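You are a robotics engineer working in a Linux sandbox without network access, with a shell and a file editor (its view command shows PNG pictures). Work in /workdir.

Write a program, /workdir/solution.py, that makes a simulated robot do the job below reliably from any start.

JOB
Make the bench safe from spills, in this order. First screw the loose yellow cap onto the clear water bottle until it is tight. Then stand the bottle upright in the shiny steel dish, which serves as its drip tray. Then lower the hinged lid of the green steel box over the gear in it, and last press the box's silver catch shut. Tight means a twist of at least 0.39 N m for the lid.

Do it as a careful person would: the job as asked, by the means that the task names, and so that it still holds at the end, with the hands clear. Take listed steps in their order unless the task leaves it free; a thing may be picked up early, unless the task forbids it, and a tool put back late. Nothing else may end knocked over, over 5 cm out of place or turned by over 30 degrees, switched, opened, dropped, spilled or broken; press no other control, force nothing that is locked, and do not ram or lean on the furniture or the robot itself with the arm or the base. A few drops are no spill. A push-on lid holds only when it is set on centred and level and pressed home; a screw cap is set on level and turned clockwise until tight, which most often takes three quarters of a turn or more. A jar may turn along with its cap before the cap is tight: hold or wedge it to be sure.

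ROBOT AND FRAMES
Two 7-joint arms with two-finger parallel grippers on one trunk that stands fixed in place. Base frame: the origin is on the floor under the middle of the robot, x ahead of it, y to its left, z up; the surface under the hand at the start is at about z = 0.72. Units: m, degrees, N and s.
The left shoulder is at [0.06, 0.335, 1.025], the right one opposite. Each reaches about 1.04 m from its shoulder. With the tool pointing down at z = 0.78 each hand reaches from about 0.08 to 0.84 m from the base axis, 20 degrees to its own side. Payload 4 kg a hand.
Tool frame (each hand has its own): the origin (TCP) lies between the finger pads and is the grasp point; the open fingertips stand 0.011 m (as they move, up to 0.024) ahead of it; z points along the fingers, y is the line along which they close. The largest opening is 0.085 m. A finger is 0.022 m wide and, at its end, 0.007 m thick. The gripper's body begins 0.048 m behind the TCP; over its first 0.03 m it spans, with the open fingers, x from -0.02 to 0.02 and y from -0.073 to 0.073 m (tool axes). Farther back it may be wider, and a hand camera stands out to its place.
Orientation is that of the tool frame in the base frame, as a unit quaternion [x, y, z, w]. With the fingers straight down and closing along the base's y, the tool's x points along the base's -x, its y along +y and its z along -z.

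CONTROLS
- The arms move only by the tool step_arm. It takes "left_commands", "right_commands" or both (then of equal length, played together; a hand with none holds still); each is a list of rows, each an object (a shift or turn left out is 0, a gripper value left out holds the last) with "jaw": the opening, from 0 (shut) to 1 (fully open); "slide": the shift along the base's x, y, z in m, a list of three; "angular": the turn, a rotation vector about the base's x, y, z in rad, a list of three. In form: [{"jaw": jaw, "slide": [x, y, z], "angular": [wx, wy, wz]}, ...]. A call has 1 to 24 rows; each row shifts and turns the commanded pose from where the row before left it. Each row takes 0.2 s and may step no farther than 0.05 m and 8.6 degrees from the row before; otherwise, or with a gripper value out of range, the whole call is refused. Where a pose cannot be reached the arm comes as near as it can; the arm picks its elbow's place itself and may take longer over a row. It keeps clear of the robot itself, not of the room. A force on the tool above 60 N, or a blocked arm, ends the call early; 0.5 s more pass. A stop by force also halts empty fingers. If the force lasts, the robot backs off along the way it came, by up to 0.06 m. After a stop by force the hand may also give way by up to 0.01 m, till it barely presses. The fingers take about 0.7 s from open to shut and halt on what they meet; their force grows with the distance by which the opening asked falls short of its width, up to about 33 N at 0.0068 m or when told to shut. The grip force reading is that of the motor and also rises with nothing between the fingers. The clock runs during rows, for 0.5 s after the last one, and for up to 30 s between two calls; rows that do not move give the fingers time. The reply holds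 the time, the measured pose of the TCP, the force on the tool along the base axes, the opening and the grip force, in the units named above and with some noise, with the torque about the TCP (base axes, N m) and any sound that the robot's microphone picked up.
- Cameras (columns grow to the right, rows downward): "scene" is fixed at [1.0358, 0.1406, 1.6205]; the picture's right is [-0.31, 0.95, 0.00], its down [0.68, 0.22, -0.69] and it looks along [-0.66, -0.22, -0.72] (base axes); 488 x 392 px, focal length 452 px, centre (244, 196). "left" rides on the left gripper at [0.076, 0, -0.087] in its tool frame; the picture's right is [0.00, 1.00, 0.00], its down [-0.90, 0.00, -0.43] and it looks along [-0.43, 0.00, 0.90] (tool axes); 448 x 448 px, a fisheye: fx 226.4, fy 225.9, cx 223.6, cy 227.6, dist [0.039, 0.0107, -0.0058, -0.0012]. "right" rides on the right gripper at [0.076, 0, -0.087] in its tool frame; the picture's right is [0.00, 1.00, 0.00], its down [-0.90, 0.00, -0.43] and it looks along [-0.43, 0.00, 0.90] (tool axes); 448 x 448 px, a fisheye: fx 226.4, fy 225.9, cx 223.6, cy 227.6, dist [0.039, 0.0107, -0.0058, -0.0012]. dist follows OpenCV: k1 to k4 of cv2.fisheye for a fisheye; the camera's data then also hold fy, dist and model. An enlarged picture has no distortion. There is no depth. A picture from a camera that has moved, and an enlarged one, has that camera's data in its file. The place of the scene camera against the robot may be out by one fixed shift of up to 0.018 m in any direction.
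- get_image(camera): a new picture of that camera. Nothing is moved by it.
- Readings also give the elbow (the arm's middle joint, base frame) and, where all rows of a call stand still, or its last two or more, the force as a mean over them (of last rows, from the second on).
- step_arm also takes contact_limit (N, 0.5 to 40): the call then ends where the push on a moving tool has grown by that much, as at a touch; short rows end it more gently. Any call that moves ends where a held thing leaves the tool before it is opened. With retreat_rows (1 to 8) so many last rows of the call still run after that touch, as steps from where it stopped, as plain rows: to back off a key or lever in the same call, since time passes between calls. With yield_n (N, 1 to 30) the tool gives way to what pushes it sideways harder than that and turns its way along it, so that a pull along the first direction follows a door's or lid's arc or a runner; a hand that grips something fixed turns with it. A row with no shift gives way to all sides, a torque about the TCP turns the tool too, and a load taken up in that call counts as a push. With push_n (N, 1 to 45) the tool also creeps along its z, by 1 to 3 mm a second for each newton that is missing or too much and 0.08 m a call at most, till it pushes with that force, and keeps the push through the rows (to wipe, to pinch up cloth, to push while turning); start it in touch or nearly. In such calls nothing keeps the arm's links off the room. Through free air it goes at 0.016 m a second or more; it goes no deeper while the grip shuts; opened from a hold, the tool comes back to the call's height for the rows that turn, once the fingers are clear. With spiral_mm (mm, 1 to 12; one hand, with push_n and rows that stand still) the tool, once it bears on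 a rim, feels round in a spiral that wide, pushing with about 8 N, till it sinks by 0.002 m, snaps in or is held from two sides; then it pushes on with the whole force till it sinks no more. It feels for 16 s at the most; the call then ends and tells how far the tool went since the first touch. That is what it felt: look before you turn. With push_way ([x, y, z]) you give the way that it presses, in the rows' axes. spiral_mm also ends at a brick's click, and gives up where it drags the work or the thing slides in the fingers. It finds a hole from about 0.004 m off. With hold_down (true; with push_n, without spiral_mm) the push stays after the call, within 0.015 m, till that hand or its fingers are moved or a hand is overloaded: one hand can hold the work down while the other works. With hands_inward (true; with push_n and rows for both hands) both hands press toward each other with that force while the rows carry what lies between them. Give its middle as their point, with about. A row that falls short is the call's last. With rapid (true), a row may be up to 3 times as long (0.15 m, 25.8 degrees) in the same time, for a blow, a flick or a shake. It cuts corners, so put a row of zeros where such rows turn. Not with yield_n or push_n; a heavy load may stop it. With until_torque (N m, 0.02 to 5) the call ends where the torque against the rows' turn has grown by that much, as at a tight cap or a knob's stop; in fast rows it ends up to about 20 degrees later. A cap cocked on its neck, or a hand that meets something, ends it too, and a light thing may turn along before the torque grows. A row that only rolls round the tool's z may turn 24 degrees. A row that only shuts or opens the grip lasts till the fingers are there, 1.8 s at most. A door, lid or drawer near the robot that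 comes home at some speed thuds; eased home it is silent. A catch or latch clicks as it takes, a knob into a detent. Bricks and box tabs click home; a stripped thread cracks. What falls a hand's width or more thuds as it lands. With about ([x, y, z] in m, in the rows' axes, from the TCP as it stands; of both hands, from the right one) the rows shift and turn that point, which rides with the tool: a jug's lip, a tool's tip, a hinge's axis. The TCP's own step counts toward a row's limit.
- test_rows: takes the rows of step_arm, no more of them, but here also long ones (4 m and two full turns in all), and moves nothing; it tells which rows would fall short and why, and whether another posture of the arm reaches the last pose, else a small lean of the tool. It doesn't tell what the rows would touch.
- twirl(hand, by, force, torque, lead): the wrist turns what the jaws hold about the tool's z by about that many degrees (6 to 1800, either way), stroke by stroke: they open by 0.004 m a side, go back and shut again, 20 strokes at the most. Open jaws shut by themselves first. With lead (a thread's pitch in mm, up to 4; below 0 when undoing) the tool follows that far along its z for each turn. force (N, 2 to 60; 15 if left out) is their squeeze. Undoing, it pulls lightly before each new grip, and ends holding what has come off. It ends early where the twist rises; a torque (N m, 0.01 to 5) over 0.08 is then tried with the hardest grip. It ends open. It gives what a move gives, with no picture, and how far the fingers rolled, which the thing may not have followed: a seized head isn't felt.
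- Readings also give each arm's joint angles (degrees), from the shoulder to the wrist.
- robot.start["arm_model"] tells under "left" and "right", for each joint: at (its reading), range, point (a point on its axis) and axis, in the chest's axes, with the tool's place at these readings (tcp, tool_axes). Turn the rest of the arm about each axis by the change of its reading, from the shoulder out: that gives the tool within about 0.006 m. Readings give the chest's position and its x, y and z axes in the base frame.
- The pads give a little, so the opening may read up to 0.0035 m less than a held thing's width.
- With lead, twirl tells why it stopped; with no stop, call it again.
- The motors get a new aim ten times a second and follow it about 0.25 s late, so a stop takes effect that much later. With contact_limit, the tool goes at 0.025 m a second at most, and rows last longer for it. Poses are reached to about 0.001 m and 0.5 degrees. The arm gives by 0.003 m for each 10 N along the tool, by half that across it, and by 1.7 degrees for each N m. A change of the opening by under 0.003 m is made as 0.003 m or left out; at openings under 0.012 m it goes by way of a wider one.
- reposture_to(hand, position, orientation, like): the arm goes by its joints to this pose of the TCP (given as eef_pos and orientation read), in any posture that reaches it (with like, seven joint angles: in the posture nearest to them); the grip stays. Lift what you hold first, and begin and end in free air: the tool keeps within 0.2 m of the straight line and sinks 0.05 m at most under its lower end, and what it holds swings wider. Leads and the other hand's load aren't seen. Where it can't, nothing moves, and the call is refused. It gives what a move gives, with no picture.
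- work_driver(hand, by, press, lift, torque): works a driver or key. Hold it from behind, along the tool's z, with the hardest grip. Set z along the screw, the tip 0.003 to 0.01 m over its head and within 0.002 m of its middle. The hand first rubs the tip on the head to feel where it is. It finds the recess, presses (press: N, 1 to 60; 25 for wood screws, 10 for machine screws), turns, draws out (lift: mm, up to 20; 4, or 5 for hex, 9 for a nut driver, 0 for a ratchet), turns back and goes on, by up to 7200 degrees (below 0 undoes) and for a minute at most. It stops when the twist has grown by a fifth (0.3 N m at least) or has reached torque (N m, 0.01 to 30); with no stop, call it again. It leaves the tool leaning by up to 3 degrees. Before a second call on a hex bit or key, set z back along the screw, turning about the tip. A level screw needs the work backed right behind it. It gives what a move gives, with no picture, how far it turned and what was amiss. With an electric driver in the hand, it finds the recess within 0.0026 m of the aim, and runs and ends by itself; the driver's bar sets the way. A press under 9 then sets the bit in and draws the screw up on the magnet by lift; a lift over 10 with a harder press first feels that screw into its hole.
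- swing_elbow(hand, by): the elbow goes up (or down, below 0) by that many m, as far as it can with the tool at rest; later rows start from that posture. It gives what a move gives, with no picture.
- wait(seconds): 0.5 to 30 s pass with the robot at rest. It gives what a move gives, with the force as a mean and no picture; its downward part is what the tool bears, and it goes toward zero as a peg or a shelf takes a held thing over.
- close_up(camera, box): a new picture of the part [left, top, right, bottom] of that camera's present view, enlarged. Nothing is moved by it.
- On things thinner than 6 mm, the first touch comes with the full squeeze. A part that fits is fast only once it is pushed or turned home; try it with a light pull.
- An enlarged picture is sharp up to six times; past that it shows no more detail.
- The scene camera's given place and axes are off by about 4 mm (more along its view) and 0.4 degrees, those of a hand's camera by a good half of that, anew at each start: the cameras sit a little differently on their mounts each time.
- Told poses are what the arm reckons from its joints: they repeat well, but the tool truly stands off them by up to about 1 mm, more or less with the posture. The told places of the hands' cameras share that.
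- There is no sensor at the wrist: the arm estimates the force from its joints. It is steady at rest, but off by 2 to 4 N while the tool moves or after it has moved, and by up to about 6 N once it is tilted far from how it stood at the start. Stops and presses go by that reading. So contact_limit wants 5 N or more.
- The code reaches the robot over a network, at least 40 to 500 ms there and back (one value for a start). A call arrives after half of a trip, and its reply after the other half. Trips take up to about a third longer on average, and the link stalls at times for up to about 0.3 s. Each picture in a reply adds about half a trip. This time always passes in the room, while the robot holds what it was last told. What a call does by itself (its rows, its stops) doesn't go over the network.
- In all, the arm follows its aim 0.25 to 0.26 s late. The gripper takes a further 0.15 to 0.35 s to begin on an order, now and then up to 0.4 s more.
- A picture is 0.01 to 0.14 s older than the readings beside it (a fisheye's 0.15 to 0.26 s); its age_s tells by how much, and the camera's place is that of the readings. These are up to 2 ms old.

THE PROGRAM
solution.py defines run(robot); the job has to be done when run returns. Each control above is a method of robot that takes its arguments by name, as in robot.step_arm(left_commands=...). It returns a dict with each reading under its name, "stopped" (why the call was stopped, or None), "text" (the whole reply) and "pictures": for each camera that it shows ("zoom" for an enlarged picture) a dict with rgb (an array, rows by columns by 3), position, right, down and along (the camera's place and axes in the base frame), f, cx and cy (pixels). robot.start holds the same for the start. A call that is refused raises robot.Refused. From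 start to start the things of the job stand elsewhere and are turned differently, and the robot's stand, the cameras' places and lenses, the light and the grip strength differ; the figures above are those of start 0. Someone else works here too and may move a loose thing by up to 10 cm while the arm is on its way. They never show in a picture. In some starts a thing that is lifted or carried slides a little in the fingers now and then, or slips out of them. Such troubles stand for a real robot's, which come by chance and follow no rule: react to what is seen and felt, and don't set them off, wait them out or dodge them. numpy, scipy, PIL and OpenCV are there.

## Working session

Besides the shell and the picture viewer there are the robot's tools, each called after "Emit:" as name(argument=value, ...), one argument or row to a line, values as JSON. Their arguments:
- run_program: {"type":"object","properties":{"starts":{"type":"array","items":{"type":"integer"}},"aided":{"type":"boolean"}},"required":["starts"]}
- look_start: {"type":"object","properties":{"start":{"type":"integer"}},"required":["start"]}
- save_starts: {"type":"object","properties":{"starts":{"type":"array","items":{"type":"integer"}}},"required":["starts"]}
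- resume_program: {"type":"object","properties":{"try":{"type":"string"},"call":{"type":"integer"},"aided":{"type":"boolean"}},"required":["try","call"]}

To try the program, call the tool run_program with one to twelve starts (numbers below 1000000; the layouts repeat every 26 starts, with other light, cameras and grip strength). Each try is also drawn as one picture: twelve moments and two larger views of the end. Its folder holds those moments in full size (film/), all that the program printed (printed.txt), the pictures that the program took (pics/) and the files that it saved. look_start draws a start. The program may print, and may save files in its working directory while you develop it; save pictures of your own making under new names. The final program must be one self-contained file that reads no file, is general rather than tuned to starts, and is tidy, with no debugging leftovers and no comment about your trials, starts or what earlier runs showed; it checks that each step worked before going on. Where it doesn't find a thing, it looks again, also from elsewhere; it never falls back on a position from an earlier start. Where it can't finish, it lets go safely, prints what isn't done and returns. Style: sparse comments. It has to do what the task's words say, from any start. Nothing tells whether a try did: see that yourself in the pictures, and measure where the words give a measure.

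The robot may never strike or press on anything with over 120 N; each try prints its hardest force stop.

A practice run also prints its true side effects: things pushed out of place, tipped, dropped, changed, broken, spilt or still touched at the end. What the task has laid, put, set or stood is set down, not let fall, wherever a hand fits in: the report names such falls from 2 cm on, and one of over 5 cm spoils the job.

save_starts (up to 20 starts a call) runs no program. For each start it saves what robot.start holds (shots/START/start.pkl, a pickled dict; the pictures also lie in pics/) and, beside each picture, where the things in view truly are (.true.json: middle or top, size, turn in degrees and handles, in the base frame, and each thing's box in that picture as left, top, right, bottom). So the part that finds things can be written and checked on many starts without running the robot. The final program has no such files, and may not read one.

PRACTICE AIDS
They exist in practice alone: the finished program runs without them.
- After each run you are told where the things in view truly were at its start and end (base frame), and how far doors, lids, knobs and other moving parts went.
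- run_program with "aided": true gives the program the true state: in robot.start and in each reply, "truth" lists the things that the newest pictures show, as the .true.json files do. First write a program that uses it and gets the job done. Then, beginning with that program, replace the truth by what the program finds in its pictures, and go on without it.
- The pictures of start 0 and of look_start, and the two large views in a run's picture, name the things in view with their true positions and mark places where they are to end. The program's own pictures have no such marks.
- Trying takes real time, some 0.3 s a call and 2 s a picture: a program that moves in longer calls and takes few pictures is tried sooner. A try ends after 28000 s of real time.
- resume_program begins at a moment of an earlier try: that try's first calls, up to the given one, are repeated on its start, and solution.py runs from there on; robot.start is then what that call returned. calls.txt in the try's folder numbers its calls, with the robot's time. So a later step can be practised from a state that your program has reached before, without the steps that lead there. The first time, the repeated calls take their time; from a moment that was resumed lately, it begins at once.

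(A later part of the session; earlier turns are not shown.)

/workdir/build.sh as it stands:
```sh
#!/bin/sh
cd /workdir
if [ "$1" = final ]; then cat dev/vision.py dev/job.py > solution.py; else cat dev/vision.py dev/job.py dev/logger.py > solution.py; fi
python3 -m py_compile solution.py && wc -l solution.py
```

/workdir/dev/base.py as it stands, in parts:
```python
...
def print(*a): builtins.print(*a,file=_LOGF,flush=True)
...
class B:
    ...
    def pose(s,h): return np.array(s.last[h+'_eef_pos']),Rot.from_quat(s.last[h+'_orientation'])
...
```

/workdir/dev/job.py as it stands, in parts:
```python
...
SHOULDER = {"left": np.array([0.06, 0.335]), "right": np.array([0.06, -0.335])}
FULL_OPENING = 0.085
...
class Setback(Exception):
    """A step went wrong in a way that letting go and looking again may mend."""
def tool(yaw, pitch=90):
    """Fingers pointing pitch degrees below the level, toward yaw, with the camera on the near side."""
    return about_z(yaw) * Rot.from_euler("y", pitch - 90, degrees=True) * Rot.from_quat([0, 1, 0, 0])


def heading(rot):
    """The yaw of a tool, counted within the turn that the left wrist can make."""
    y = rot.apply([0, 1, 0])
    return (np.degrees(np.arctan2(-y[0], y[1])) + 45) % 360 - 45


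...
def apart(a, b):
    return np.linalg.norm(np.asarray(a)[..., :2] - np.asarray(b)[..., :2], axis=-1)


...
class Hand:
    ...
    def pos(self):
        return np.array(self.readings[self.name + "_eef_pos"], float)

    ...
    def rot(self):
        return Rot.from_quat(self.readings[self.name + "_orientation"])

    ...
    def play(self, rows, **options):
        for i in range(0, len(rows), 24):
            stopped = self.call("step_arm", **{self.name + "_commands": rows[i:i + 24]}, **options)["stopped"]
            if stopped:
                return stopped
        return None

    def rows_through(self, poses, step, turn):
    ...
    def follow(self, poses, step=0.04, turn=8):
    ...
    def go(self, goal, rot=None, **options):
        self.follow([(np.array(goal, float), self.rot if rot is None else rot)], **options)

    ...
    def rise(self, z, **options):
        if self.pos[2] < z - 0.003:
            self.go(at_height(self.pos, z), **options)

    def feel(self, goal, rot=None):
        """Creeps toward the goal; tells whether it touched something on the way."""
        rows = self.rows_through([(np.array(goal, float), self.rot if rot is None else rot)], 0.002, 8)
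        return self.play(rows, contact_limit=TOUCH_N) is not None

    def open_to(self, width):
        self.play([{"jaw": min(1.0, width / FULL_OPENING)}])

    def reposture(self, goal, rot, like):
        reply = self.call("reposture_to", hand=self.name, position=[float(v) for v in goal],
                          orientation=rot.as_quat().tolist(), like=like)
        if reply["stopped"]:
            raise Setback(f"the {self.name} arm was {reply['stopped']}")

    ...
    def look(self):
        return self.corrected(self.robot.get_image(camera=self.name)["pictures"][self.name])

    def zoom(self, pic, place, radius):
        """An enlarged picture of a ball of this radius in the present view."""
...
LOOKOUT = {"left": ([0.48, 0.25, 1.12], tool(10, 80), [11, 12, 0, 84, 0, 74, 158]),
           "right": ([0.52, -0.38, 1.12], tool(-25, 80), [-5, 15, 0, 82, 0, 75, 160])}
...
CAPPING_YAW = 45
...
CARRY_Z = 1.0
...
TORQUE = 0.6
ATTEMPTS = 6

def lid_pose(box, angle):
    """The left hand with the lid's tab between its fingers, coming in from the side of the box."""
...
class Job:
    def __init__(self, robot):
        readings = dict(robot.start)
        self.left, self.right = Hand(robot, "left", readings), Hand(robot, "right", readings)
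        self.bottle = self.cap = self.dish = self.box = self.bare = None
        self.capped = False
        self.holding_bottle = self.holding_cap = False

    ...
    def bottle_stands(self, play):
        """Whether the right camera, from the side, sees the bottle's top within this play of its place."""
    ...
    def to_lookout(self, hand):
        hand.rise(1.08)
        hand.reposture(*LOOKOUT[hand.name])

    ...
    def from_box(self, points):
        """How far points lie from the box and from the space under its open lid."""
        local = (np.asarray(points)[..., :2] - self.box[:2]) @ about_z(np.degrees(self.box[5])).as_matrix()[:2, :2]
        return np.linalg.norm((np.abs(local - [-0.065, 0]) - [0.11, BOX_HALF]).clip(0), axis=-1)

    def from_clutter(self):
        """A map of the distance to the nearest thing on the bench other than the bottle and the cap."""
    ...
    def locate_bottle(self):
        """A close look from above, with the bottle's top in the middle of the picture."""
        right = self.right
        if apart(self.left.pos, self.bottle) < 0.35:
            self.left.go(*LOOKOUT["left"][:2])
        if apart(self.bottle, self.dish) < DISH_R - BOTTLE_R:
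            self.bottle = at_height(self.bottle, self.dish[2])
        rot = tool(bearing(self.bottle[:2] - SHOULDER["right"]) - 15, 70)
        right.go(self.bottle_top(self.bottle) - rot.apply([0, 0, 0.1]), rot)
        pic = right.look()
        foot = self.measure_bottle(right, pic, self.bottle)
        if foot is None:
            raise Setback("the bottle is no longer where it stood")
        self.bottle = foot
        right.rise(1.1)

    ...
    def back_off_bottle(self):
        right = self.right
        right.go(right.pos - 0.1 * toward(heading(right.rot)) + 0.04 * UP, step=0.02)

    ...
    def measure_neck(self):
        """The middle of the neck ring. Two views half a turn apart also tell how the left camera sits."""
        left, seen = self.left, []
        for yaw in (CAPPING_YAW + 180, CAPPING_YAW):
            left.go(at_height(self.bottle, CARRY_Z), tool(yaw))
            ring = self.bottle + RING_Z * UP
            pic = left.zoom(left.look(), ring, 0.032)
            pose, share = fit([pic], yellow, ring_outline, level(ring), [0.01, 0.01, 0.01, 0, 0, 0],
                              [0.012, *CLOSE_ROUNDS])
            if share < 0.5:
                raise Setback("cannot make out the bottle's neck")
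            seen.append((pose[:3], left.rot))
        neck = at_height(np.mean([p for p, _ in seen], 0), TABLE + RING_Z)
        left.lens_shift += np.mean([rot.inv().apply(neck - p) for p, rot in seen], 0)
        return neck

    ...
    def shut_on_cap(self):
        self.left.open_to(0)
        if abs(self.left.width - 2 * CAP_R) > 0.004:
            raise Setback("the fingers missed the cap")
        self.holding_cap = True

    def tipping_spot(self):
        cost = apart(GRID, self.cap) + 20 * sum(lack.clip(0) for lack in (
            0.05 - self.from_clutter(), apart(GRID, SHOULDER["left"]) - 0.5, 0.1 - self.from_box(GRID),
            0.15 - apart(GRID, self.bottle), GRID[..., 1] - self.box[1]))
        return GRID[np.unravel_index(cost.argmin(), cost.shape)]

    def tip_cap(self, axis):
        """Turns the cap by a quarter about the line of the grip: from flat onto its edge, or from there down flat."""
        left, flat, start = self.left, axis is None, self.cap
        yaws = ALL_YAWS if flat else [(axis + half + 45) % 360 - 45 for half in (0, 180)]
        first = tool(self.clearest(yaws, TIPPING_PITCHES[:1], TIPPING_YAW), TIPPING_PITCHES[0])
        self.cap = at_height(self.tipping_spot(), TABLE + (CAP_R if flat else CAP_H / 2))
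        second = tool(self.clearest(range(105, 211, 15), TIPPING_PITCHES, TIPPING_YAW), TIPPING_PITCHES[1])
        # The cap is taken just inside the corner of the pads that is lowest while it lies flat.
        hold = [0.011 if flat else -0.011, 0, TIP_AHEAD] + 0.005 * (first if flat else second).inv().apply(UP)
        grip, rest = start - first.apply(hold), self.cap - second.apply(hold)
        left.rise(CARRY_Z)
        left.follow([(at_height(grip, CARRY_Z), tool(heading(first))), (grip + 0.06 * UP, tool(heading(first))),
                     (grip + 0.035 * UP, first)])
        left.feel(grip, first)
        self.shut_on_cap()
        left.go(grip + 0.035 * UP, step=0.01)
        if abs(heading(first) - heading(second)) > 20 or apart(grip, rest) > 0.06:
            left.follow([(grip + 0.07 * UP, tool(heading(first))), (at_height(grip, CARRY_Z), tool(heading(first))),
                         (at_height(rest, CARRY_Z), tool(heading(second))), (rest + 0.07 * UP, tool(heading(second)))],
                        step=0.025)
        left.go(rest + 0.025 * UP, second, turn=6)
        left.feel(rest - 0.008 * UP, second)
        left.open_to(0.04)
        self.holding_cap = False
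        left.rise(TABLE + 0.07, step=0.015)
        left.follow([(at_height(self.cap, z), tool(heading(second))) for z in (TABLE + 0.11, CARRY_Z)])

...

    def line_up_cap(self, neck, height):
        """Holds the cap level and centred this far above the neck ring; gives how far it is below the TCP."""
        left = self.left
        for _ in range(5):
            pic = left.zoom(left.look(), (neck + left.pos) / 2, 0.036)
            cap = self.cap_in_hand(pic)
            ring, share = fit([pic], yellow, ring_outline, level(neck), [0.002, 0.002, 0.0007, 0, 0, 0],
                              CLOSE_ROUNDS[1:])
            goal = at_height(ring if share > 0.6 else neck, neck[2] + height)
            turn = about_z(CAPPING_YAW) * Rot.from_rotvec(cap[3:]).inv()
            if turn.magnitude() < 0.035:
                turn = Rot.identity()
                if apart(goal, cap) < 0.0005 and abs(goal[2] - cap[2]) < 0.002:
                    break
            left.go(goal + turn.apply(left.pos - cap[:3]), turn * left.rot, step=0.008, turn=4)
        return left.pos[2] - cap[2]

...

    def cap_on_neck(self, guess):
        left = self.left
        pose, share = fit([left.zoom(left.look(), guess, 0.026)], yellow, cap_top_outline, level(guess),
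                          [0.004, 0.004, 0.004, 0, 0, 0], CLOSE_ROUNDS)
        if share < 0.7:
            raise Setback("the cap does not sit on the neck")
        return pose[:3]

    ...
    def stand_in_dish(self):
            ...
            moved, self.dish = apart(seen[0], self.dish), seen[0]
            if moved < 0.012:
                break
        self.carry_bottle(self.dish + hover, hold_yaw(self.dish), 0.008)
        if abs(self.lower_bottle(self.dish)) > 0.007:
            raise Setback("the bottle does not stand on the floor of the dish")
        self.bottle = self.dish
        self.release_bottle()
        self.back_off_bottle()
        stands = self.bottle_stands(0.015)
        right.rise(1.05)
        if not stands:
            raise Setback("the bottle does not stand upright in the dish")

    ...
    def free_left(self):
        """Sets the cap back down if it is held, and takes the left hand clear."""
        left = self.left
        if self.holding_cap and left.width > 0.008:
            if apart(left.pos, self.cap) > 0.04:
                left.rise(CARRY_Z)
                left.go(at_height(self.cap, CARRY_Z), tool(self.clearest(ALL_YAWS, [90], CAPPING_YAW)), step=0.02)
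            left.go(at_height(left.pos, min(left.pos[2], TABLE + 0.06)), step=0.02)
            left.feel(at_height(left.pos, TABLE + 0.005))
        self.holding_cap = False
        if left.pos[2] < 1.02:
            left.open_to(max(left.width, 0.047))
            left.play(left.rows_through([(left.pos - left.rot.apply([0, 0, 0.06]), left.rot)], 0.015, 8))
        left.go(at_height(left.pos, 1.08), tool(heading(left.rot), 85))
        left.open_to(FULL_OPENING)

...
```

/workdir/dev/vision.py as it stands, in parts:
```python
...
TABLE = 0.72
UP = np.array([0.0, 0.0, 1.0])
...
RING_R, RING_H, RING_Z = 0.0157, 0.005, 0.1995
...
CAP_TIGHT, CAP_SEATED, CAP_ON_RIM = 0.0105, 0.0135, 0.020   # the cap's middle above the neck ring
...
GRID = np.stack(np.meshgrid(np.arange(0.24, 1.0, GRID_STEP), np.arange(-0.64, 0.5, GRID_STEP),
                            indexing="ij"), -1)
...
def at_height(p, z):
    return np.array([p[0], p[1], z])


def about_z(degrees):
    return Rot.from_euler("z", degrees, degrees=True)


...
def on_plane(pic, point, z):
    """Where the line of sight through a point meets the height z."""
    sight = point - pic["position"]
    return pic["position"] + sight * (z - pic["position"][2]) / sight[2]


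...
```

```bash
cd /workdir && cp dev/job.py dev/job_v23.py && python3 - <<'E'
p='dev/job.py'; s=open(p).read()
def rep(a,b,n=1):
    global s
    assert s.count(a)==n,(a,s.count(a)); s=s.replace(a,b)
rep('''    def feel(self, goal, rot=None):''','''    def withdraw(self, z):
        """Rises toward z as far as the arm allows, drawing back a little if it is stretched."""
        out = self.pos[:2] - SHOULDER[self.name]
        goal = at_height(SHOULDER[self.name] + out * min(1.0, 0.6 / np.linalg.norm(out)), z)
        if self.pos[2] < z - 0.003:
            self.play(self.rows_through([(goal, self.rot)], 0.04, 8))

    def feel(self, goal, rot=None):''')
rep('''        hand.rise(1.08)
        hand.reposture(*LOOKOUT[hand.name])''','''        hand.withdraw(1.08)
        hand.reposture(*LOOKOUT[hand.name])''')
rep('''        self.bottle = foot
        right.rise(1.1)''','''        self.bottle = foot
        right.withdraw(1.1)''')
rep('''        left, seen = self.left, []
        for yaw in (CAPPING_YAW + 180, CAPPING_YAW):
            left.go(at_height(self.bottle, CARRY_Z), tool(yaw))
            ring = self.bottle + RING_Z * UP
''','''        left, ring, seen = self.left, self.bottle + RING_Z * UP, []
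        for yaw in (CAPPING_YAW + 180, CAPPING_YAW):
            left.go(at_height(self.bottle, CARRY_Z), tool(yaw))
''')
rep('''            seen.append((pose[:3], left.rot))
        neck = at_height(np.mean([p for p, _ in seen], 0), TABLE + RING_Z)
        left.lens_shift += np.mean([rot.inv().apply(neck - p) for p, rot in seen], 0)
''','''            seen.append((on_plane(pic, pose[:3], ring[2]), left.rot))
        neck = np.mean([p for p, _ in seen], 0)
        left.lens_shift += np.mean([rot.inv().apply(neck - p) for p, rot in seen], 0)
        self.neck_sight = left.rot.inv().apply(neck - pic["position"])
''')
rep('''        self.bottle = self.cap = self.dish = self.box = self.bare = None
''','''        self.bottle = self.cap = self.dish = self.box = self.bare = self.neck_sight = None
''')
rep('''            0.05 - self.from_clutter(), apart(GRID, SHOULDER["left"]) - 0.5, 0.1 - self.from_box(GRID),
            0.15 - apart(GRID, self.bottle), GRID[..., 1] - self.box[1]))''',
'''            0.05 - self.from_clutter(), np.abs(apart(GRID, SHOULDER["left"]) - 0.545) - 0.015,
            0.1 - self.from_box(GRID), 0.15 - apart(GRID, self.bottle), GRID[..., 1] - self.box[1]))''')
rep('''        self.shut_on_cap()
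        left.rise(CARRY_Z, step=0.02)

    def cap_in_hand(self, pic):
        left = self.left
        guess = np.r_[left.pos + left.rot.apply([0, 0, 0.018]), (left.rot * tool(0).inv()).as_rotvec()]
''','''        self.shut_on_cap()
        # The cap's known height tells how the camera sits along its line of sight to the neck.
        left.lens_shift += (self.cap_in_hand()[2] - self.cap[2]) * self.neck_sight / self.neck_sight[2]
        left.rise(CARRY_Z, step=0.02)

    def cap_in_hand(self):
        left = self.left
        guess = np.r_[left.pos + left.rot.apply([0, 0, 0.018]), (left.rot * tool(0).inv()).as_rotvec()]
        pic = left.zoom(left.look(), guess[:3], 0.03)
''')
a=s.index('    def line_up_cap'); b=s.index('    def cap_on_neck')
s=s[:a]+'''    def line_up_cap(self, neck):
        """Brings the cap down to just over the neck, level and centred; gives how far it is below the TCP."""
        left = self.left
        for gap in (0.024, 0.014, 0.004):
            cap = self.cap_in_hand()
            turn = about_z(CAPPING_YAW) * Rot.from_rotvec(cap[3:]).inv()
            if turn.magnitude() < 0.04:
                turn = Rot.identity()
            hang = turn.apply(left.pos - cap[:3])
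            left.go(neck + (CAP_ON_RIM + gap) * UP + hang, turn * left.rot, step=0.008, turn=4)
        return hang[2]

    def seat_cap(self, neck):
        left = self.left
        half_way = neck[2] + (CAP_SEATED + CAP_ON_RIM) / 2
        for _ in range(3):
            left.go(at_height(neck, CARRY_Z), tool(CAPPING_YAW), step=0.02)
            hang = self.line_up_cap(neck)
            if not left.feel(at_height(left.pos, neck[2] + hang + CAP_SEATED - 0.007)):
                raise Setback("the cap met no neck")
            if left.pos[2] - hang > half_way:
                left.play([{}] * 3, push_n=8, spiral_mm=4)
            if left.pos[2] - hang < half_way:
                left.open_to(0.047)
                self.holding_cap, self.capped = False, True
                return
            left.go(left.pos + 0.014 * UP, step=0.008)
        raise Setback("the cap does not go onto the neck")

'''+s[b:]
rep('''        left.go(at_height(left.pos, 1.08), tool(heading(left.rot), 85))
        left.open_to(FULL_OPENING)''','''        left.withdraw(1.08)
        left.open_to(FULL_OPENING)''')
rep('''            self.back_off_bottle()
        right.rise(1.08)''','''            self.back_off_bottle()
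        right.withdraw(1.08)''')
rep('''        stands = self.bottle_stands(0.015)
        right.rise(1.05)''','''        stands = self.bottle_stands(0.015)
        right.withdraw(1.05)''')
rep('ATTEMPTS = 6','ATTEMPTS = 12')
open(p,'w').write(s)
E
./build.sh; grep -c "TRUE steel parts dish" runs/01[789]_*/dev.txt runs/02*/dev.txt | tr '\n' ' '
```

```text
1207 solution.py
runs/017_start10/dev.txt:0 runs/017_start2/dev.txt:0 runs/017_start3/dev.txt:0 runs/017_start4/dev.txt:0 runs/017_start5/dev.txt:0 runs/017_start6/dev.txt:0 runs/017_start7/dev.txt:0 runs/017_start9/dev.txt:0 runs/018_start11/dev.txt:1 runs/018_start12/dev.txt:1 runs/019_start12/dev.txt:1 runs/019_start13/dev.txt:1 runs/019_start14/dev.txt:1 runs/020_start15/dev.txt:1 runs/020_start16/dev.txt:1 runs/020_start17/dev.txt:1 runs/020_start18/dev.txt:1 runs/020_start19/dev.txt:1 runs/020_start20/dev.txt:1 runs/021_start17/dev.txt:1 runs/022_start17/dev.txt:1 runs/023_start21/dev.txt:1 runs/023_start22/dev.txt:1 runs/023_start23/dev.txt:1 runs/023_start24/dev.txt:1 runs/023_start25/dev.txt:1 runs/023_start26/dev.txt:1 runs/023_start34/dev.txt:1 
```

```bash
cd /workdir && cat > dev/ed.py <<'E'
class Ed:
    def __init__(s,p): s.p=p; s.s=open(p).read()
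    def rep(s,a,b,n=1):
        assert s.s.count(a)==n,(a,s.s.count(a)); s.s=s.s.replace(a,b)
    def between(s,a,b,new):
        i=s.s.index(a); j=s.s.index(b,i); s.s=s.s[:i]+new+s.s[j:]
    def save(s): open(s.p,'w').write(s.s)
E
cd dev && python3 - <<'E'
from ed import Ed
e=Ed('job.py')
e.rep('def withdraw(self, z):','def withdraw(self, z, rot=None):')
e.rep('self.play(self.rows_through([(goal, self.rot)], 0.04, 8))','self.play(self.rows_through([(goal, self.rot if rot is None else rot)], 0.04, 8))')
e.rep('''        left.withdraw(1.08)
''','''        left.withdraw(1.08, tool(heading(left.rot), 85))
''')
e.save()
E
cd .. && ./build.sh
```

```text
1207 solution.py
```

Emit:
run_program(
  starts=[21,22,23,26,16],
  aided=true,
)

```text
start 21: the program ran to its end; ended at 287 s after 162 calls; force stops 0; side effects: none; picture: runs/024_start21/film.png
truly, at the start (base frame, m): water bottle middle [0.686, -0.154, 0.826], turned -11.0 degrees; steel parts dish middle [0.477, -0.236, 0.741], turned -67.0 degrees; battery box lid middle [0.546, 0.251, 0.87], turned to 105.0 degrees (shut 0.0, open 105.0); battery box catch middle [0.353, 0.246, 0.799], turned to 90.0 degrees (shut 0.0, open 90.0); lid middle [0.42, 0.0, 0.726], turned -90.0 degrees; purple flight battery middle [0.601, 0.032, 0.733], turned -4.0 degrees; orange flight battery middle [0.601, 0.098, 0.733], turned 1.0 degrees; dual charger current roller middle [0.452, 0.262, 0.754], turned to -0.0 degrees (shut 0.0, open 360.0); green steel battery box middle [0.434, 0.25, 0.757], turned -90.0 degrees
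truly, at the end (base frame, m): water bottle middle [0.478, -0.236, 0.84], turned 26.0 degrees; steel parts dish middle [0.477, -0.236, 0.741], turned -67.0 degrees; battery box lid middle [0.438, 0.252, 0.792], turned to -0.0 degrees (shut 0.0, open 105.0); battery box catch middle [0.357, 0.252, 0.799], turned to -0.0 degrees (shut 0.0, open 90.0); lid middle [0.478, -0.236, 0.944], turned 24.0 degrees; green steel battery box middle [0.434, 0.251, 0.757], turned -90.0 degrees; hex key middle [0.6, -0.48, 0.722], turned 0.0 degrees; blue flight battery middle [0.601, 0.228, 0.733], turned 3.0 degrees; sponge middle [0.585, 0.35, 0.736]; green flight battery middle [0.601, 0.162, 0.733], turned -2.0 degrees; mug middle [0.585, 0.46, 0.767], turned 30.0 degrees; orange flight battery middle [0.601, 0.098, 0.733], turned 1.0 degrees; kitchen scale middle [0.38, -0.6, 0.729], turned -90.0 degrees; pliers middle [0.567, -0.632, 0.728], turned -85.0 degrees
truly, parts that move: battery box lid turns from 0 (shut) to 105 (open) degrees: 105 at the start, -0 to 105 on the way, -0 at the end; battery box catch turns from 0 (shut) to 90 (open) degrees: 90 at the start, -0 to 90 on the way, -0 at the end; dual charger current roller turns from 0 (shut) to 360 (open) degrees: -0 at the start, -0 to -0 on the way, -0 at the end; dual charger start key slides from 0 (shut) to 2 (open) mm: -0 at the start, -0 to -0 on the way, -0 at the end; dual charger store key slides from 0 (shut) to 2 (open) mm: -0 at the start, -0 to -0 on the way, -0 at the end; battery checker socket slides from 0 (shut) to 0 (open) mm: -0 at the start, -0 to -0 on the way, -0 at the end; kitchen scale tare button slides from 0 (shut) to 2 (open) mm: -0 at the start, -0 to -0 on the way, -0 at the end;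 power station switch turns from -18 (shut) to 18 (open) degrees: -18 at the start, -18 to -18 on the way, -18 at the end
Done: the bottle is capped and in its dish, the box is shut and latched.

start 22: the program ran to its end; ended at 293 s after 166 calls; force stops 0; side effects: none; picture: runs/024_start22/film.png
truly, at the start (base frame, m): water bottle middle [0.808, -0.067, 0.826], turned 70.0 degrees; steel parts dish middle [0.504, -0.289, 0.741], turned 156.0 degrees; battery box lid middle [0.646, 0.251, 0.87], turned to 105.0 degrees (shut 0.0, open 105.0); battery box catch middle [0.453, 0.246, 0.799], turned to 90.0 degrees (shut 0.0, open 90.0); dual charger current roller middle [0.552, 0.262, 0.754], turned to -0.0 degrees (shut 0.0, open 360.0); green steel battery box middle [0.534, 0.25, 0.757], turned -90.0 degrees; black dual charger middle [0.538, 0.3, 0.739], turned -90.0 degrees; power bank middle [0.542, 0.19, 0.731], turned -90.0 degrees; lid middle [0.52, 0.0, 0.726], turned -90.0 degrees
truly, at the end (base frame, m): water bottle middle [0.506, -0.291, 0.84], turned 106.0 degrees; steel parts dish middle [0.504, -0.289, 0.741], turned 156.0 degrees; battery box lid middle [0.539, 0.252, 0.792], turned to -0.0 degrees (shut 0.0, open 105.0); battery box catch middle [0.458, 0.251, 0.799], turned to -0.0 degrees (shut 0.0, open 90.0); lid middle [0.506, -0.291, 0.944], turned 14.0 degrees; green steel battery box middle [0.535, 0.251, 0.757], turned -90.0 degrees; kitchen scale middle [0.48, -0.6, 0.729], turned -90.0 degrees; blue flight battery middle [0.701, 0.228, 0.733], turned 3.0 degrees; hex key middle [0.7, -0.48, 0.722], turned 0.0 degrees; sponge middle [0.685, 0.35, 0.736]; green flight battery middle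 [0.701, 0.162, 0.733], turned -2.0 degrees; mug middle [0.685, 0.46, 0.767], turned 30.0 degrees; orange flight battery middle [0.701, 0.098, 0.733], turned 1.0 degrees; pliers middle [0.667, -0.632, 0.728], turned -85.0 degrees; cross screwdriver middle [0.755, -0.58, 0.735], turned -92.0 degrees; purple flight battery middle [0.701, 0.032, 0.733], turned -4.0 degrees
truly, parts that move: battery box lid turns from 0 (shut) to 105 (open) degrees: 105 at the start, -0 to 105 on the way, -0 at the end; battery box catch turns from 0 (shut) to 90 (open) degrees: 90 at the start, -0 to 90 on the way, -0 at the end; dual charger current roller turns from 0 (shut) to 360 (open) degrees: -0 at the start, -0 to -0 on the way, -0 at the end; battery checker socket slides from 0 (shut) to 0 (open) mm: -0 at the start, -0 to -0 on the way, -0 at the end; dual charger power inlet slides from 0 (shut) to 0 (open) mm: -0 at the start, -0 to -0 on the way, -0 at the end; dual charger store key slides from 0 (shut) to 2 (open) mm: -0 at the start, -0 to -0 on the way, -0 at the end; dual charger start key slides from 0 (shut) to 2 (open) mm: -0 at the start, -0 to -0 on the way, -0 at the end; dual charger right socket slides from 0 (shut) to 0 (open) mm: -0 at the start, -0 to -0 on the way, -0 at the end
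Done: the bottle is capped and in its dish, the box is shut and latched.

start 23: the program ran to its end; ended at 293 s after 169 calls; force stops 0; side effects: none; picture: runs/024_start23/film.png
truly, at the start (base frame, m): water bottle middle [0.831, -0.192, 0.826], turned 166.0 degrees; steel parts dish middle [0.564, -0.25, 0.741], turned 60.0 degrees; battery box lid middle [0.646, 0.251, 0.87], turned to 105.0 degrees (shut 0.0, open 105.0); battery box catch middle [0.453, 0.246, 0.799], turned to 90.0 degrees (shut 0.0, open 90.0); dual charger current roller middle [0.552, 0.262, 0.754], turned to -0.0 degrees (shut 0.0, open 360.0); green steel battery box middle [0.534, 0.25, 0.757], turned -90.0 degrees; black dual charger middle [0.538, 0.3, 0.739], turned -90.0 degrees; power bank middle [0.542, 0.19, 0.731], turned -90.0 degrees
truly, at the end (base frame, m): water bottle middle [0.563, -0.25, 0.84], turned -159.0 degrees; steel parts dish middle [0.564, -0.25, 0.741], turned 60.0 degrees; battery box lid middle [0.539, 0.253, 0.792], turned to -0.0 degrees (shut 0.0, open 105.0); battery box catch middle [0.458, 0.253, 0.799], turned to -0.0 degrees (shut 0.0, open 90.0); lid middle [0.563, -0.25, 0.944], turned -92.0 degrees; green steel battery box middle [0.535, 0.252, 0.757], turned -91.0 degrees; hex key middle [0.7, -0.48, 0.722], turned 0.0 degrees; blue flight battery middle [0.701, 0.228, 0.733], turned 3.0 degrees; sponge middle [0.685, 0.35, 0.736]; green flight battery middle [0.701, 0.162, 0.733], turned -2.0 degrees; kitchen scale middle [0.48, -0.6, 0.729], turned -90.0 degrees; mug middle [0.685, 0.46, 0.767], turned 30.0 degrees; orange flight battery middle [0.701, 0.098, 0.733], turned 1.0 degrees; pliers middle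 [0.667, -0.632, 0.728], turned -85.0 degrees; cross screwdriver middle [0.755, -0.58, 0.735], turned -92.0 degrees; grey wash bowl middle [0.863, -0.385, 0.747], turned -90.0 degrees
truly, parts that move: battery box lid turns from 0 (shut) to 105 (open) degrees: 105 at the start, -0 to 105 on the way, -0 at the end; battery box catch turns from 0 (shut) to 90 (open) degrees: 90 at the start, -0 to 90 on the way, -0 at the end; dual charger current roller turns from 0 (shut) to 360 (open) degrees: -0 at the start, -0 to -0 on the way, -0 at the end; battery checker socket slides from 0 (shut) to 0 (open) mm: -0 at the start, -0 to -0 on the way, -0 at the end; open drone battery socket slides from 0 (shut) to 0 (open) mm: -0 at the start, -0 to -0 on the way, -0 at the end; dual charger store key slides from 0 (shut) to 2 (open) mm: -0 at the start, -0 to -0 on the way, -0 at the end; dual charger start key slides from 0 (shut) to 2 (open) mm: -0 at the start, -0 to -0 on the way, -0 at the end; dual charger right socket slides from 0 (shut) to 0 (open) mm: -0 at the start, -0 to -0 on the way, -0 at the end
Done: the bottle is capped and in its dish, the box is shut and latched.

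start 26: the program ran to its end; ended at 393 s after 253 calls; force stops 0; side effects: none; picture: runs/024_start26/film.png
truly, at the start (base frame, m): water bottle middle [0.72, -0.247, 0.826], turned 32.0 degrees; steel parts dish middle [0.468, -0.406, 0.741], turned -169.0 degrees; battery box lid middle [0.596, 0.201, 0.87], turned to 105.0 degrees (shut 0.0, open 105.0); battery box catch middle [0.403, 0.196, 0.799], turned to 90.0 degrees (shut 0.0, open 90.0); lid middle [0.47, -0.05, 0.726], turned -90.0 degrees
truly, at the end (base frame, m): water bottle middle [0.469, -0.404, 0.84], turned 66.0 degrees; steel parts dish middle [0.468, -0.406, 0.741], turned -169.0 degrees; battery box lid middle [0.489, 0.202, 0.792], turned to -0.0 degrees (shut 0.0, open 105.0); battery box catch middle [0.407, 0.201, 0.799], turned to -0.0 degrees (shut 0.0, open 90.0); lid middle [0.469, -0.404, 0.944], turned -5.0 degrees; green steel battery box middle [0.484, 0.201, 0.757], turned -90.0 degrees; kitchen scale middle [0.43, -0.65, 0.729], turned -90.0 degrees; hex key middle [0.65, -0.53, 0.722], turned 0.0 degrees; pliers middle [0.617, -0.682, 0.728], turned -85.0 degrees; blue flight battery middle [0.651, 0.178, 0.733], turned 3.0 degrees; sponge middle [0.635, 0.3, 0.736]; green flight battery middle [0.651, 0.112, 0.733], turned -2.0 degrees; mug middle [0.635, 0.41, 0.767], turned 30.0 degrees; cross screwdriver middle [0.705, -0.63, 0.735], turned -92.0 degrees; orange flight battery middle [0.651, 0.048, 0.733], turned 1.0 degrees
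truly, parts that move: battery box lid turns from 0 (shut) to 105 (open) degrees: 105 at the start, -0 to 105 on the way, -0 at the end; battery box catch turns from 0 (shut) to 90 (open) degrees: 90 at the start, -0 to 90 on the way, -0 at the end; dual charger current roller turns from 0 (shut) to 360 (open) degrees: -0 at the start, -0 to -0 on the way, -0 at the end; dual charger start key slides from 0 (shut) to 2 (open) mm: -0 at the start, -0 to -0 on the way, -0 at the end; dual charger store key slides from 0 (shut) to 2 (open) mm: -0 at the start, -0 to -0 on the way, -0 at the end; dual charger right socket slides from 0 (shut) to 0 (open) mm: -0 at the start, -0 to -0 on the way, -0 at the end; kitchen scale tare button slides from 0 (shut) to 2 (open) mm: -0 at the start, -0 to -0 on the way, -0 at the end; power station switch turns from -18 (shut) to 18 (open) degrees: -18 at the start, -18 to -18 on the way, -18 at the end
Trying to screw the cap on: the left hand was stopped in row 13 (left hand): the held thing left the tool; the commanded pose is now the measured one
Done: the bottle is capped and in its dish, the box is shut and latched.

start 16: the program ran to its end; ended at 274 s after 160 calls; force stops 0; side effects: none; picture: runs/024_start16/film.png
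truly, at the start (base frame, m): water bottle middle [0.662, -0.094, 0.826], turned -92.0 degrees; steel parts dish middle [0.576, -0.271, 0.741], turned 65.0 degrees; battery box lid middle [0.546, 0.301, 0.87], turned to 105.0 degrees (shut 0.0, open 105.0); battery box catch middle [0.353, 0.296, 0.799], turned to 90.0 degrees (shut 0.0, open 90.0); kitchen scale middle [0.38, -0.55, 0.729], turned -90.0 degrees; pliers middle [0.567, -0.582, 0.728], turned -85.0 degrees; kitchen scale tare button middle [0.294, -0.605, 0.739], slid to -0.0 (shut 0.0, open 0.002); cross screwdriver middle [0.655, -0.53, 0.735], turned -92.0 degrees; hex key middle [0.6, -0.43, 0.722], turned 0.0 degrees; green steel battery box middle [0.434, 0.3, 0.757], turned -90.0 degrees; nut driver middle [0.7, -0.535, 0.735], turned -87.0 degrees; power bank middle [0.442, 0.24, 0.731], turned -90.0 degrees; black dual charger middle [0.438, 0.35, 0.739], turned -90.0 degrees; green flight battery middle [0.601, 0.212, 0.733], turned -2.0 degrees; blue flight battery middle [0.601, 0.278, 0.733], turned 3.0 degrees; lid middle [0.42, 0.05, 0.726], turned -90.0 degrees
truly, at the end (base frame, m): water bottle middle [0.575, -0.274, 0.84], turned -85.0 degrees; steel parts dish middle [0.576, -0.271, 0.741], turned 65.0 degrees; battery box lid middle [0.439, 0.302, 0.792], turned to -0.0 degrees (shut 0.0, open 105.0); battery box catch middle [0.358, 0.301, 0.799], turned to -0.0 degrees (shut 0.0, open 90.0); lid middle [0.575, -0.274, 0.944], turned -4.0 degrees; green steel battery box middle [0.435, 0.3, 0.757], turned -90.0 degrees; hex key middle [0.6, -0.43, 0.722], turned 0.0 degrees; cross screwdriver middle [0.655, -0.53, 0.735], turned -92.0 degrees; grey wash bowl middle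 [0.763, -0.335, 0.747], turned -90.0 degrees; pliers middle [0.567, -0.582, 0.728], turned -85.0 degrees; nut driver middle [0.7, -0.535, 0.735], turned -87.0 degrees; blue flight battery middle [0.601, 0.278, 0.733], turned 3.0 degrees; sponge middle [0.585, 0.4, 0.736]; green flight battery middle [0.601, 0.212, 0.733], turned -2.0 degrees; kitchen scale middle [0.38, -0.55, 0.729], turned -90.0 degrees; mug middle [0.585, 0.51, 0.767], turned 30.0 degrees
truly, parts that move: battery box lid turns from 0 (shut) to 105 (open) degrees: 105 at the start, -0 to 105 on the way, -0 at the end; battery box catch turns from 0 (shut) to 90 (open) degrees: 90 at the start, -0 to 90 on the way, -0 at the end; kitchen scale tare button slides from 0 (shut) to 2 (open) mm: -0 at the start, -0 to -0 on the way, -0 at the end; dual charger current roller turns from 0 (shut) to 360 (open) degrees: -0 at the start, -0 to -0 on the way, -0 at the end; dual charger start key slides from 0 (shut) to 2 (open) mm: -0 at the start, -0 to -0 on the way, -0 at the end; dual charger store key slides from 0 (shut) to 2 (open) mm: -0 at the start, -0 to -0 on the way, -0 at the end; dual charger power inlet slides from 0 (shut) to 0 (open) mm: -0 at the start, -0 to -0 on the way, -0 at the end; battery checker socket slides from 0 (shut) to 0 (open) mm: -0 at the start, -0 to -0 on the way, -0 at the end
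Done: the bottle is capped and in its dish, the box is shut and latched.
```

```bash
cd /workdir; cat > dev/sum.py <<'E'
import sys,re,glob
import numpy as np
for d in sys.argv[1:]:
    T=open(d+'/dev.txt').read().split('\n')
    seat=[re.search(r'\[(.*?)\]',l).group(1).split(', ')[2]+('s' if 'first touch' in l else '') for l in T if re.match(r'CALL \d+ seat_cap step_arm.*EXTRA',l)]
    tw=[(re.search(r'(\d+) degrees',l[l.index('EXTRA'):]) or [0,'?'])[1]+('T' if 'rose to the torque' in l else '!') for l in T if l.startswith('CALL') and ' twirl ' in l]
    on=['%s'%re.search(r'yellow \[(.*?)\]',l).group(1).split()[2] for l in T if l.startswith('FIT') and 'cap_on_neck' in l]
    sl=[]
    for l in T:
        if l.startswith('FIT') and 'bottle_in_hand' in l:
            m=re.search(r'd \[(.*?)\] rot \[(.*?)\] q (.*)',l); a=[float(x) for x in m.group(1).split()]; b=[float(x) for x in m.group(2).split()]
            if abs(a[2])>3 or abs(b[1])>3 or float(m.group(3))<0.56: sl.append('%.0f/%.0f'%(a[2],b[1])+('?' if float(m.group(3))<0.56 else ''))
    heard=[l.split()[2]+':'+re.search(r"heard: ([^']*)",l).group(1) for l in T if l.startswith('CALL') and 'heard' in l]
    print(d[5:],'seat',seat,'twirl',tw,'capz',on,'slide',sl,'heard',heard,'refused',sum(l.startswith('REFUSED') for l in T))
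E
python3 dev/sum.py runs/024_*; grep twirl runs/024_start21/dev.txt | cut -c1-700
```

```text
024_start16 seat ['0.9513'] twirl ['?T'] capz ['0.9328', '0.9296'] slide [] heard [] refused 0
024_start21 seat ['0.951'] twirl ['?T'] capz ['0.9331', '0.9298'] slide [] heard [] refused 0
024_start22 seat ['0.9518'] twirl ['?T'] capz ['0.9334', '0.9303'] slide [] heard [] refused 0
024_start23 seat ['0.9507'] twirl ['?T'] capz ['0.9322', '0.93'] slide [] heard [] refused 0
024_start26 seat ['0.9509'] twirl ['?T'] capz ['0.9334', '0.9299'] slide ['-4/-4', '-3/-4', '-3/-4'] heard ['pick_cap:thud', 'lower_lid:thud'] refused 0
CALL 99 tighten twirl left t 169.5 [0.5506, -0.0613, 0.9506] w 0.0473 F [-0.8, 1.0, -0.1] j [41, 50, 6, 47, -4, 84, 7] EXTRA ['fingers rolled: 262.0', 'strokes: 4', 'stopped: the twist at the wrist rose to the torque asked for']
```

```bash
cd /workdir && sed -i "s/r'(\\\\d+) degrees'/r'rolled: (\\\\d+)'/" dev/sum.py && python3 dev/sum.py runs/024_start26; grep -n -E "lower_lid|TRUE (green|batt)" runs/024_start26/dev.txt | cut -c1-220 | tail -26; grep -n -E "lower_lid|TRUE (green|batt)" runs/024_start21/dev.txt | cut -c1-220 | tail -22; grep -l "lower_lid.*thud" runs/*/dev.txt
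```

```text
024_start26 seat ['0.9509'] twirl ['232T'] capz ['0.9334', '0.9299'] slide ['-4/-4', '-3/-4', '-3/-4'] heard ['pick_cap:thud', 'lower_lid:thud'] refused 0
3:TRUE battery box lid [596.0, 201.0, 870.0, 105.0]
4:TRUE battery box catch [403.0, 196.0, 799.0, 90.0]
9:TRUE green steel battery box [484.0, 200.0, 757.0, 0.0]
201:CALL 219 lower_lid step_arm left t 315.1 [0.5, -0.0004, 1.16] w 0.0428 F [0.2, -0.8, -0.5] j [24, 26, -29, 57, 18, 87, 154] 
206:CALL 224 lower_lid step_arm left t 328.0 [0.6159, 0.2964, 1.0269] w 0.0428 F [0.0, -0.6, 0.0] j [11, 35, 26, 64, -25, 84, -80] 
208:CALL 226 lower_lid step_arm left t 334.0 [0.6158, 0.289, 0.9814] w 0.0428 F [0.3, 2.9, -0.3] j [12, 36, 26, 70, -26, 77, -78] 
209:CALL 227 lower_lid step_arm left t 336.1 [0.6153, 0.2865, 0.9676] w 0.0428 F [0.7, 1.3, 0.5] j [13, 37, 26, 72, -26, 75, -78] 
210:CALL 228 lower_lid step_arm left t 337.5 [0.6158, 0.2876, 0.9677] w 0.0221 F [0.1, 0.5, 0.2] j [12, 37, 26, 73, -26, 74, -78] 
211:CALL 229 lower_lid step_arm left t 343.0 [0.4412, 0.2834, 0.9132] w 0.0221 F [1.1, 1.3, -1.4] j [-23, 32, 8, 117, -55, 68, 16] 
212:CALL 230 lower_lid step_arm left t 345.1 [0.4054, 0.2821, 0.8589] w 0.0221 F [0.8, 0.7, -1.0] j [-32, 41, 3, 124, -59, 63, 54] 
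213:CALL 231 lower_lid step_arm left t 350.5 [0.3915, 0.2821, 0.8003] w 0.0221 F [1.3, 1.2, -0.8] j [-37, 51, -2, 125, -62, 56, 86] EXTRA ['heard: thud']
214:CALL 232 lower_lid step_arm left t 351.9 [0.3916, 0.2824, 0.7999] w 0.0428 F [0.9, 1.3, -0.8] j [-37, 51, -2, 125, -62, 56, 86] 
215:CALL 233 lower_lid step_arm left t 353.4 [0.3617, 0.2815, 0.8] w 0.0428 F [2.5, 0.5, -1.3] j [-40, 51, -2, 129, -62, 54, 91] 
218:TRUE battery box lid [488.0, 201.0, 792.0, -0.0]
234:TRUE battery box catch [407.0, 201.0, 799.0, -0.0]
3:TRUE battery box lid [546.0, 251.0, 870.0, 105.0]
4:TRUE battery box catch [353.0, 246.0, 799.0, 90.0]
6:TRUE green steel battery box [434.0, 250.0, 757.0, 0.0]
124:CALL 128 lower_lid step_arm left t 207.2 [0.5005, -0.0006, 1.1598] w 0.0431 F [-3.1, 2.0, -1.2] j [26, 26, -26, 56, 17, 87, 155] 
129:CALL 133 lower_lid step_arm left t 220.4 [0.5673, 0.3465, 1.0262] w 0.0431 F [-1.9, 2.8, 0.7] j [5, 29, 23, 75, -21, 81, -73] 
131:CALL 135 lower_lid step_arm left t 226.6 [0.567, 0.3365, 0.9783] w 0.0431 F [-1.0, 1.6, -0.7] j [7, 30, 22, 81, -22, 72, -73] 
132:CALL 136 lower_lid step_arm left t 228.7 [0.5671, 0.3343, 0.9667] w 0.0431 F [-1.6, 1.7, -1.5] j [7, 30, 22, 83, -22, 70, -73] 
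133:CALL 137 lower_lid step_arm left t 230.1 [0.5671, 0.3344, 0.9668] w 0.0224 F [-1.5, 1.7, -1.4] j [7, 30, 22, 83, -22, 70, -73] 
134:CALL 138 lower_lid step_arm left t 235.9 [0.392, 0.3363, 0.9123] w 0.0224 F [-2.2, 1.5, -0.6] j [-34, 31, 7, 118, -47, 71, 21] 
135:CALL 139 lower_lid step_arm left t 238.1 [0.3559, 0.3351, 0.8581] w 0.0224 F [-1.2, 4.4, -0.4] j [-44, 41, 2, 124, -48, 65, 57] 
136:CALL 140 lower_lid step_arm left t 243.1 [0.3433, 0.3351, 0.8003] w 0.0224 F [0.0, 1.8, 0.9] j [-49, 51, -3, 125, -49, 56, 85] 
137:CALL 141 lower_lid step_arm left t 244.6 [0.3432, 0.3351, 0.8003] w 0.0431 F [-0.1, 1.7, 0.9] j [-49, 51, -3, 125, -49, 56, 85] 
138:CALL 142 lower_lid step_arm left t 246.0 [0.3132, 0.3356, 0.8002] w 0.0431 F [-2.1, 2.2, -0.1] j [-52, 50, -2, 128, -48, 54, 89] 
141:TRUE battery box lid [438.0, 251.0, 792.0, -0.0]
157:TRUE battery box catch [357.0, 252.0, 799.0, -0.0]
runs/020_start15/dev.txt
runs/024_start26/dev.txt
```

```bash
cd /workdir && grep -n "FIT.*view_box\|FIT.*check_box" runs/024_start26/dev.txt | cut -c1-200; grep -n "FIT.*view_box\|FIT.*check_box" runs/020_start15/dev.txt | cut -c1-200; grep "TRUE green" runs/020_start15/dev.txt; sed -n 228,234p runs/024_start26/calls.txt | cut -c1-200
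cat dev/vision.py dev/job.py > solution.py; cat >> solution.py <<'E'

import pickle
def run(robot):
    job=Job(robot); left=job.left
    job.box=np.array(BOXPOSE)
    pics=[]
    for a in (16.5,13.5,10.5,7.5,6,5,4,3,2,1,0,-1):
        left.follow([lid_pose(job.box,a)],step=0.002)
        r=robot.get_image(camera='scene')
        z=robot.close_up(camera='left',box=[120,130,330,340])
        pics.append(z['pictures']['zoom']['rgb'])
        print(a,[t.get('now') for t in r['truth']+z['truth'] if t['name']=='battery box lid'],left.readings['left_ft_force'],[l for l in left.readings['text'].split('\n') if 'heard' in l])
    cv2.imwrite('lidseq.png',np.vstack([np.hstack([cv2.resize(p,(336,336)) for p in pics[i:i+4]]) for i in (0,4,8)])[...,::-1])
E
```

```text
204:FIT view_box/measure_box 109 olive [0.5711 0.2035 0.79  ] d [ 3.1 -2.5  0. ] rot [0.  0.  0.3] q 0.64
205:FIT view_box/measure_box 109 olive [0.572  0.1997 0.79  ] d [ 4.  -6.3  0. ] rot [0.  0.  0.5] q 0.66
207:FIT check_box_in_place/measure_box 110 olive [0.5738 0.2047 0.79  ] d [1.8 5.  0. ] rot [ 0.  0. -1.] q 0.76
220:FIT view_box/measure_box 112 olive [0.5718 0.203  0.79  ] d [ 1.8 -1.   0. ] rot [0.  0.  0.1] q 0.70
221:FIT view_box/measure_box 112 olive [0.5707 0.2018 0.79  ] d [ 0.7 -2.2  0. ] rot [ 0.  0. -0.] q 0.35
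224:FIT check_box_in_place/measure_box 113 olive [0.5724 0.1985 0.79  ] d [ 0.6 -4.5  0. ] rot [ 0.   0.  -0.2] q 0.53
100:FIT view_box/measure_box 50 olive [0.5237 0.2999 0.79  ] d [-2.3  1.9  0. ] rot [ 0.   0.  -0.4] q 0.67
101:FIT view_box/measure_box 50 olive [0.5234 0.3001 0.79  ] d [-2.6  2.1  0. ] rot [ 0.   0.  -0.3] q 0.81
103:FIT check_box_in_place/measure_box 51 olive [0.5244 0.3043 0.79  ] d [1.  4.2 0. ] rot [ 0.   0.  -0.4] q 0.84
116:FIT view_box/measure_box 53 olive [0.5233 0.3002 0.79  ] d [-0.7 -3.8  0. ] rot [ 0.   0.  -0.7] q 0.87
117:FIT view_box/measure_box 53 olive [0.5226 0.2997 0.79  ] d [-1.4 -4.3  0. ] rot [ 0.   0.  -0.8] q 0.39
120:FIT check_box_in_place/measure_box 54 olive [0.5231 0.2966 0.79  ] d [-0.2 -3.6  0. ] rot [ 0.   0.  -0.3] q 0.55
TRUE green steel battery box [434.0, 300.0, 757.0, 0.0]
TRUE green steel battery box [435.0, 302.0, 757.0, 0.0]
228 337.5 s step_arm
229 343.0 s step_arm
230 345.1 s step_arm
231 350.5 s step_arm
232 351.9 s step_arm
233 353.4 s step_arm
234 355.4 s step_arm
```

```bash
cd /workdir && sed -i 's/np.array(BOXPOSE)/np.array([0.572,0.1997,0.79,0,0,np.radians(0.5)])/' solution.py
```

```text
(no output)
```

Emit:
resume_program(
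  try="024_start26",
  call=230,
  aided=true,
)

```text
start 26: the program ran to its end; ended at 370 s after 36 calls; force stops 0; side effects: none; picture: runs/025_start26/film.png
truly, at the start (base frame, m): water bottle middle [0.72, -0.247, 0.826], turned 32.0 degrees; steel parts dish middle [0.468, -0.406, 0.741], turned -169.0 degrees; battery box lid middle [0.596, 0.201, 0.87], turned to 105.0 degrees (shut 0.0, open 105.0); battery box catch middle [0.403, 0.196, 0.799], turned to 90.0 degrees (shut 0.0, open 90.0); lid middle [0.47, -0.05, 0.726], turned -90.0 degrees
truly, at the end (base frame, m): water bottle middle [0.469, -0.404, 0.84], turned 66.0 degrees; steel parts dish middle [0.468, -0.406, 0.741], turned -169.0 degrees; battery box lid middle [0.488, 0.201, 0.792], turned to -0.0 degrees (shut 0.0, open 105.0); battery box catch middle [0.403, 0.196, 0.799], turned to 90.0 degrees (shut 0.0, open 90.0); black dual charger middle [0.488, 0.25, 0.739], turned -90.0 degrees; green steel battery box middle [0.484, 0.2, 0.757], turned -90.0 degrees; lid middle [0.469, -0.404, 0.944], turned -5.0 degrees; power bank middle [0.492, 0.14, 0.731], turned -90.0 degrees; sponge middle [0.635, 0.3, 0.736]; mug middle [0.635, 0.41, 0.767], turned 30.0 degrees; blue flight battery middle [0.651, 0.178, 0.733], turned 3.0 degrees; green flight battery middle [0.651, 0.112, 0.733], turned -2.0 degrees; orange flight battery middle [0.651, 0.048, 0.733], turned 1.0 degrees; kitchen scale middle [0.43, -0.65, 0.729], turned -90.0 degrees; blue battery lead middle [0.723, 0.188, 0.728]; green battery lead middle [0.724, 0.116, 0.728]
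truly, parts that move: battery box lid turns from 0 (shut) to 105 (open) degrees: 105 at the start, -0 to 105 on the way, -0 at the end; battery box catch turns from 0 (shut) to 90 (open) degrees: 90 at the start, 90 to 90 on the way, 90 at the end; dual charger current roller turns from 0 (shut) to 360 (open) degrees: -0 at the start, -0 to -0 on the way, -0 at the end; kitchen scale tare button slides from 0 (shut) to 2 (open) mm: -0 at the start, -0 to -0 on the way, -0 at the end; dual charger left socket slides from 0 (shut) to 0 (open) mm: -0 at the start, -0 to -0 on the way, -0 at the end; dual charger right socket slides from 0 (shut) to 0 (open) mm: -0 at the start, -0 to -0 on the way, -0 at the end
16.5 [16.6, 16.6] [0.3, 0.6, -0.8] []
13.5 [13.7, 13.7] [0.4, 0.0, -2.6] []
10.5 [10.7, 10.7] [0.5, 0.7, -1.4] []
7.5 [7.9, 7.9] [1.8, 1.8, -1.6] []
6 [6.4, 6.4] [0.7, 0.9, -1.2] []
5 [5.1, 5.1] [0.4, 1.0, -1.4] []
4 [4.6, 4.6] [1.4, 2.0, -1.6] []
3 [3.2, 3.2] [1.1, 1.2, -1.0] []
2 [2.2, 2.3] [0.8, 0.8, -1.6] []
1 [1.6, 1.7] [1.5, 2.0, -1.0] []
0 [-0.0, 0.0] [0.7, 1.9, -0.5] []
-1 [-0.0, -0.0] [0.9, 1.2, 0.0] []
```

```bash
cd /workdir && ls runs/025_start26 && wc -l solution.py dev/job.py && ./build.sh
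```

```text
calls.txt
film
film.png
lidseq.png
pics
printed.txt
solution.py
 1177 solution.py
  807 dev/job.py
 1984 total
1207 solution.py
```

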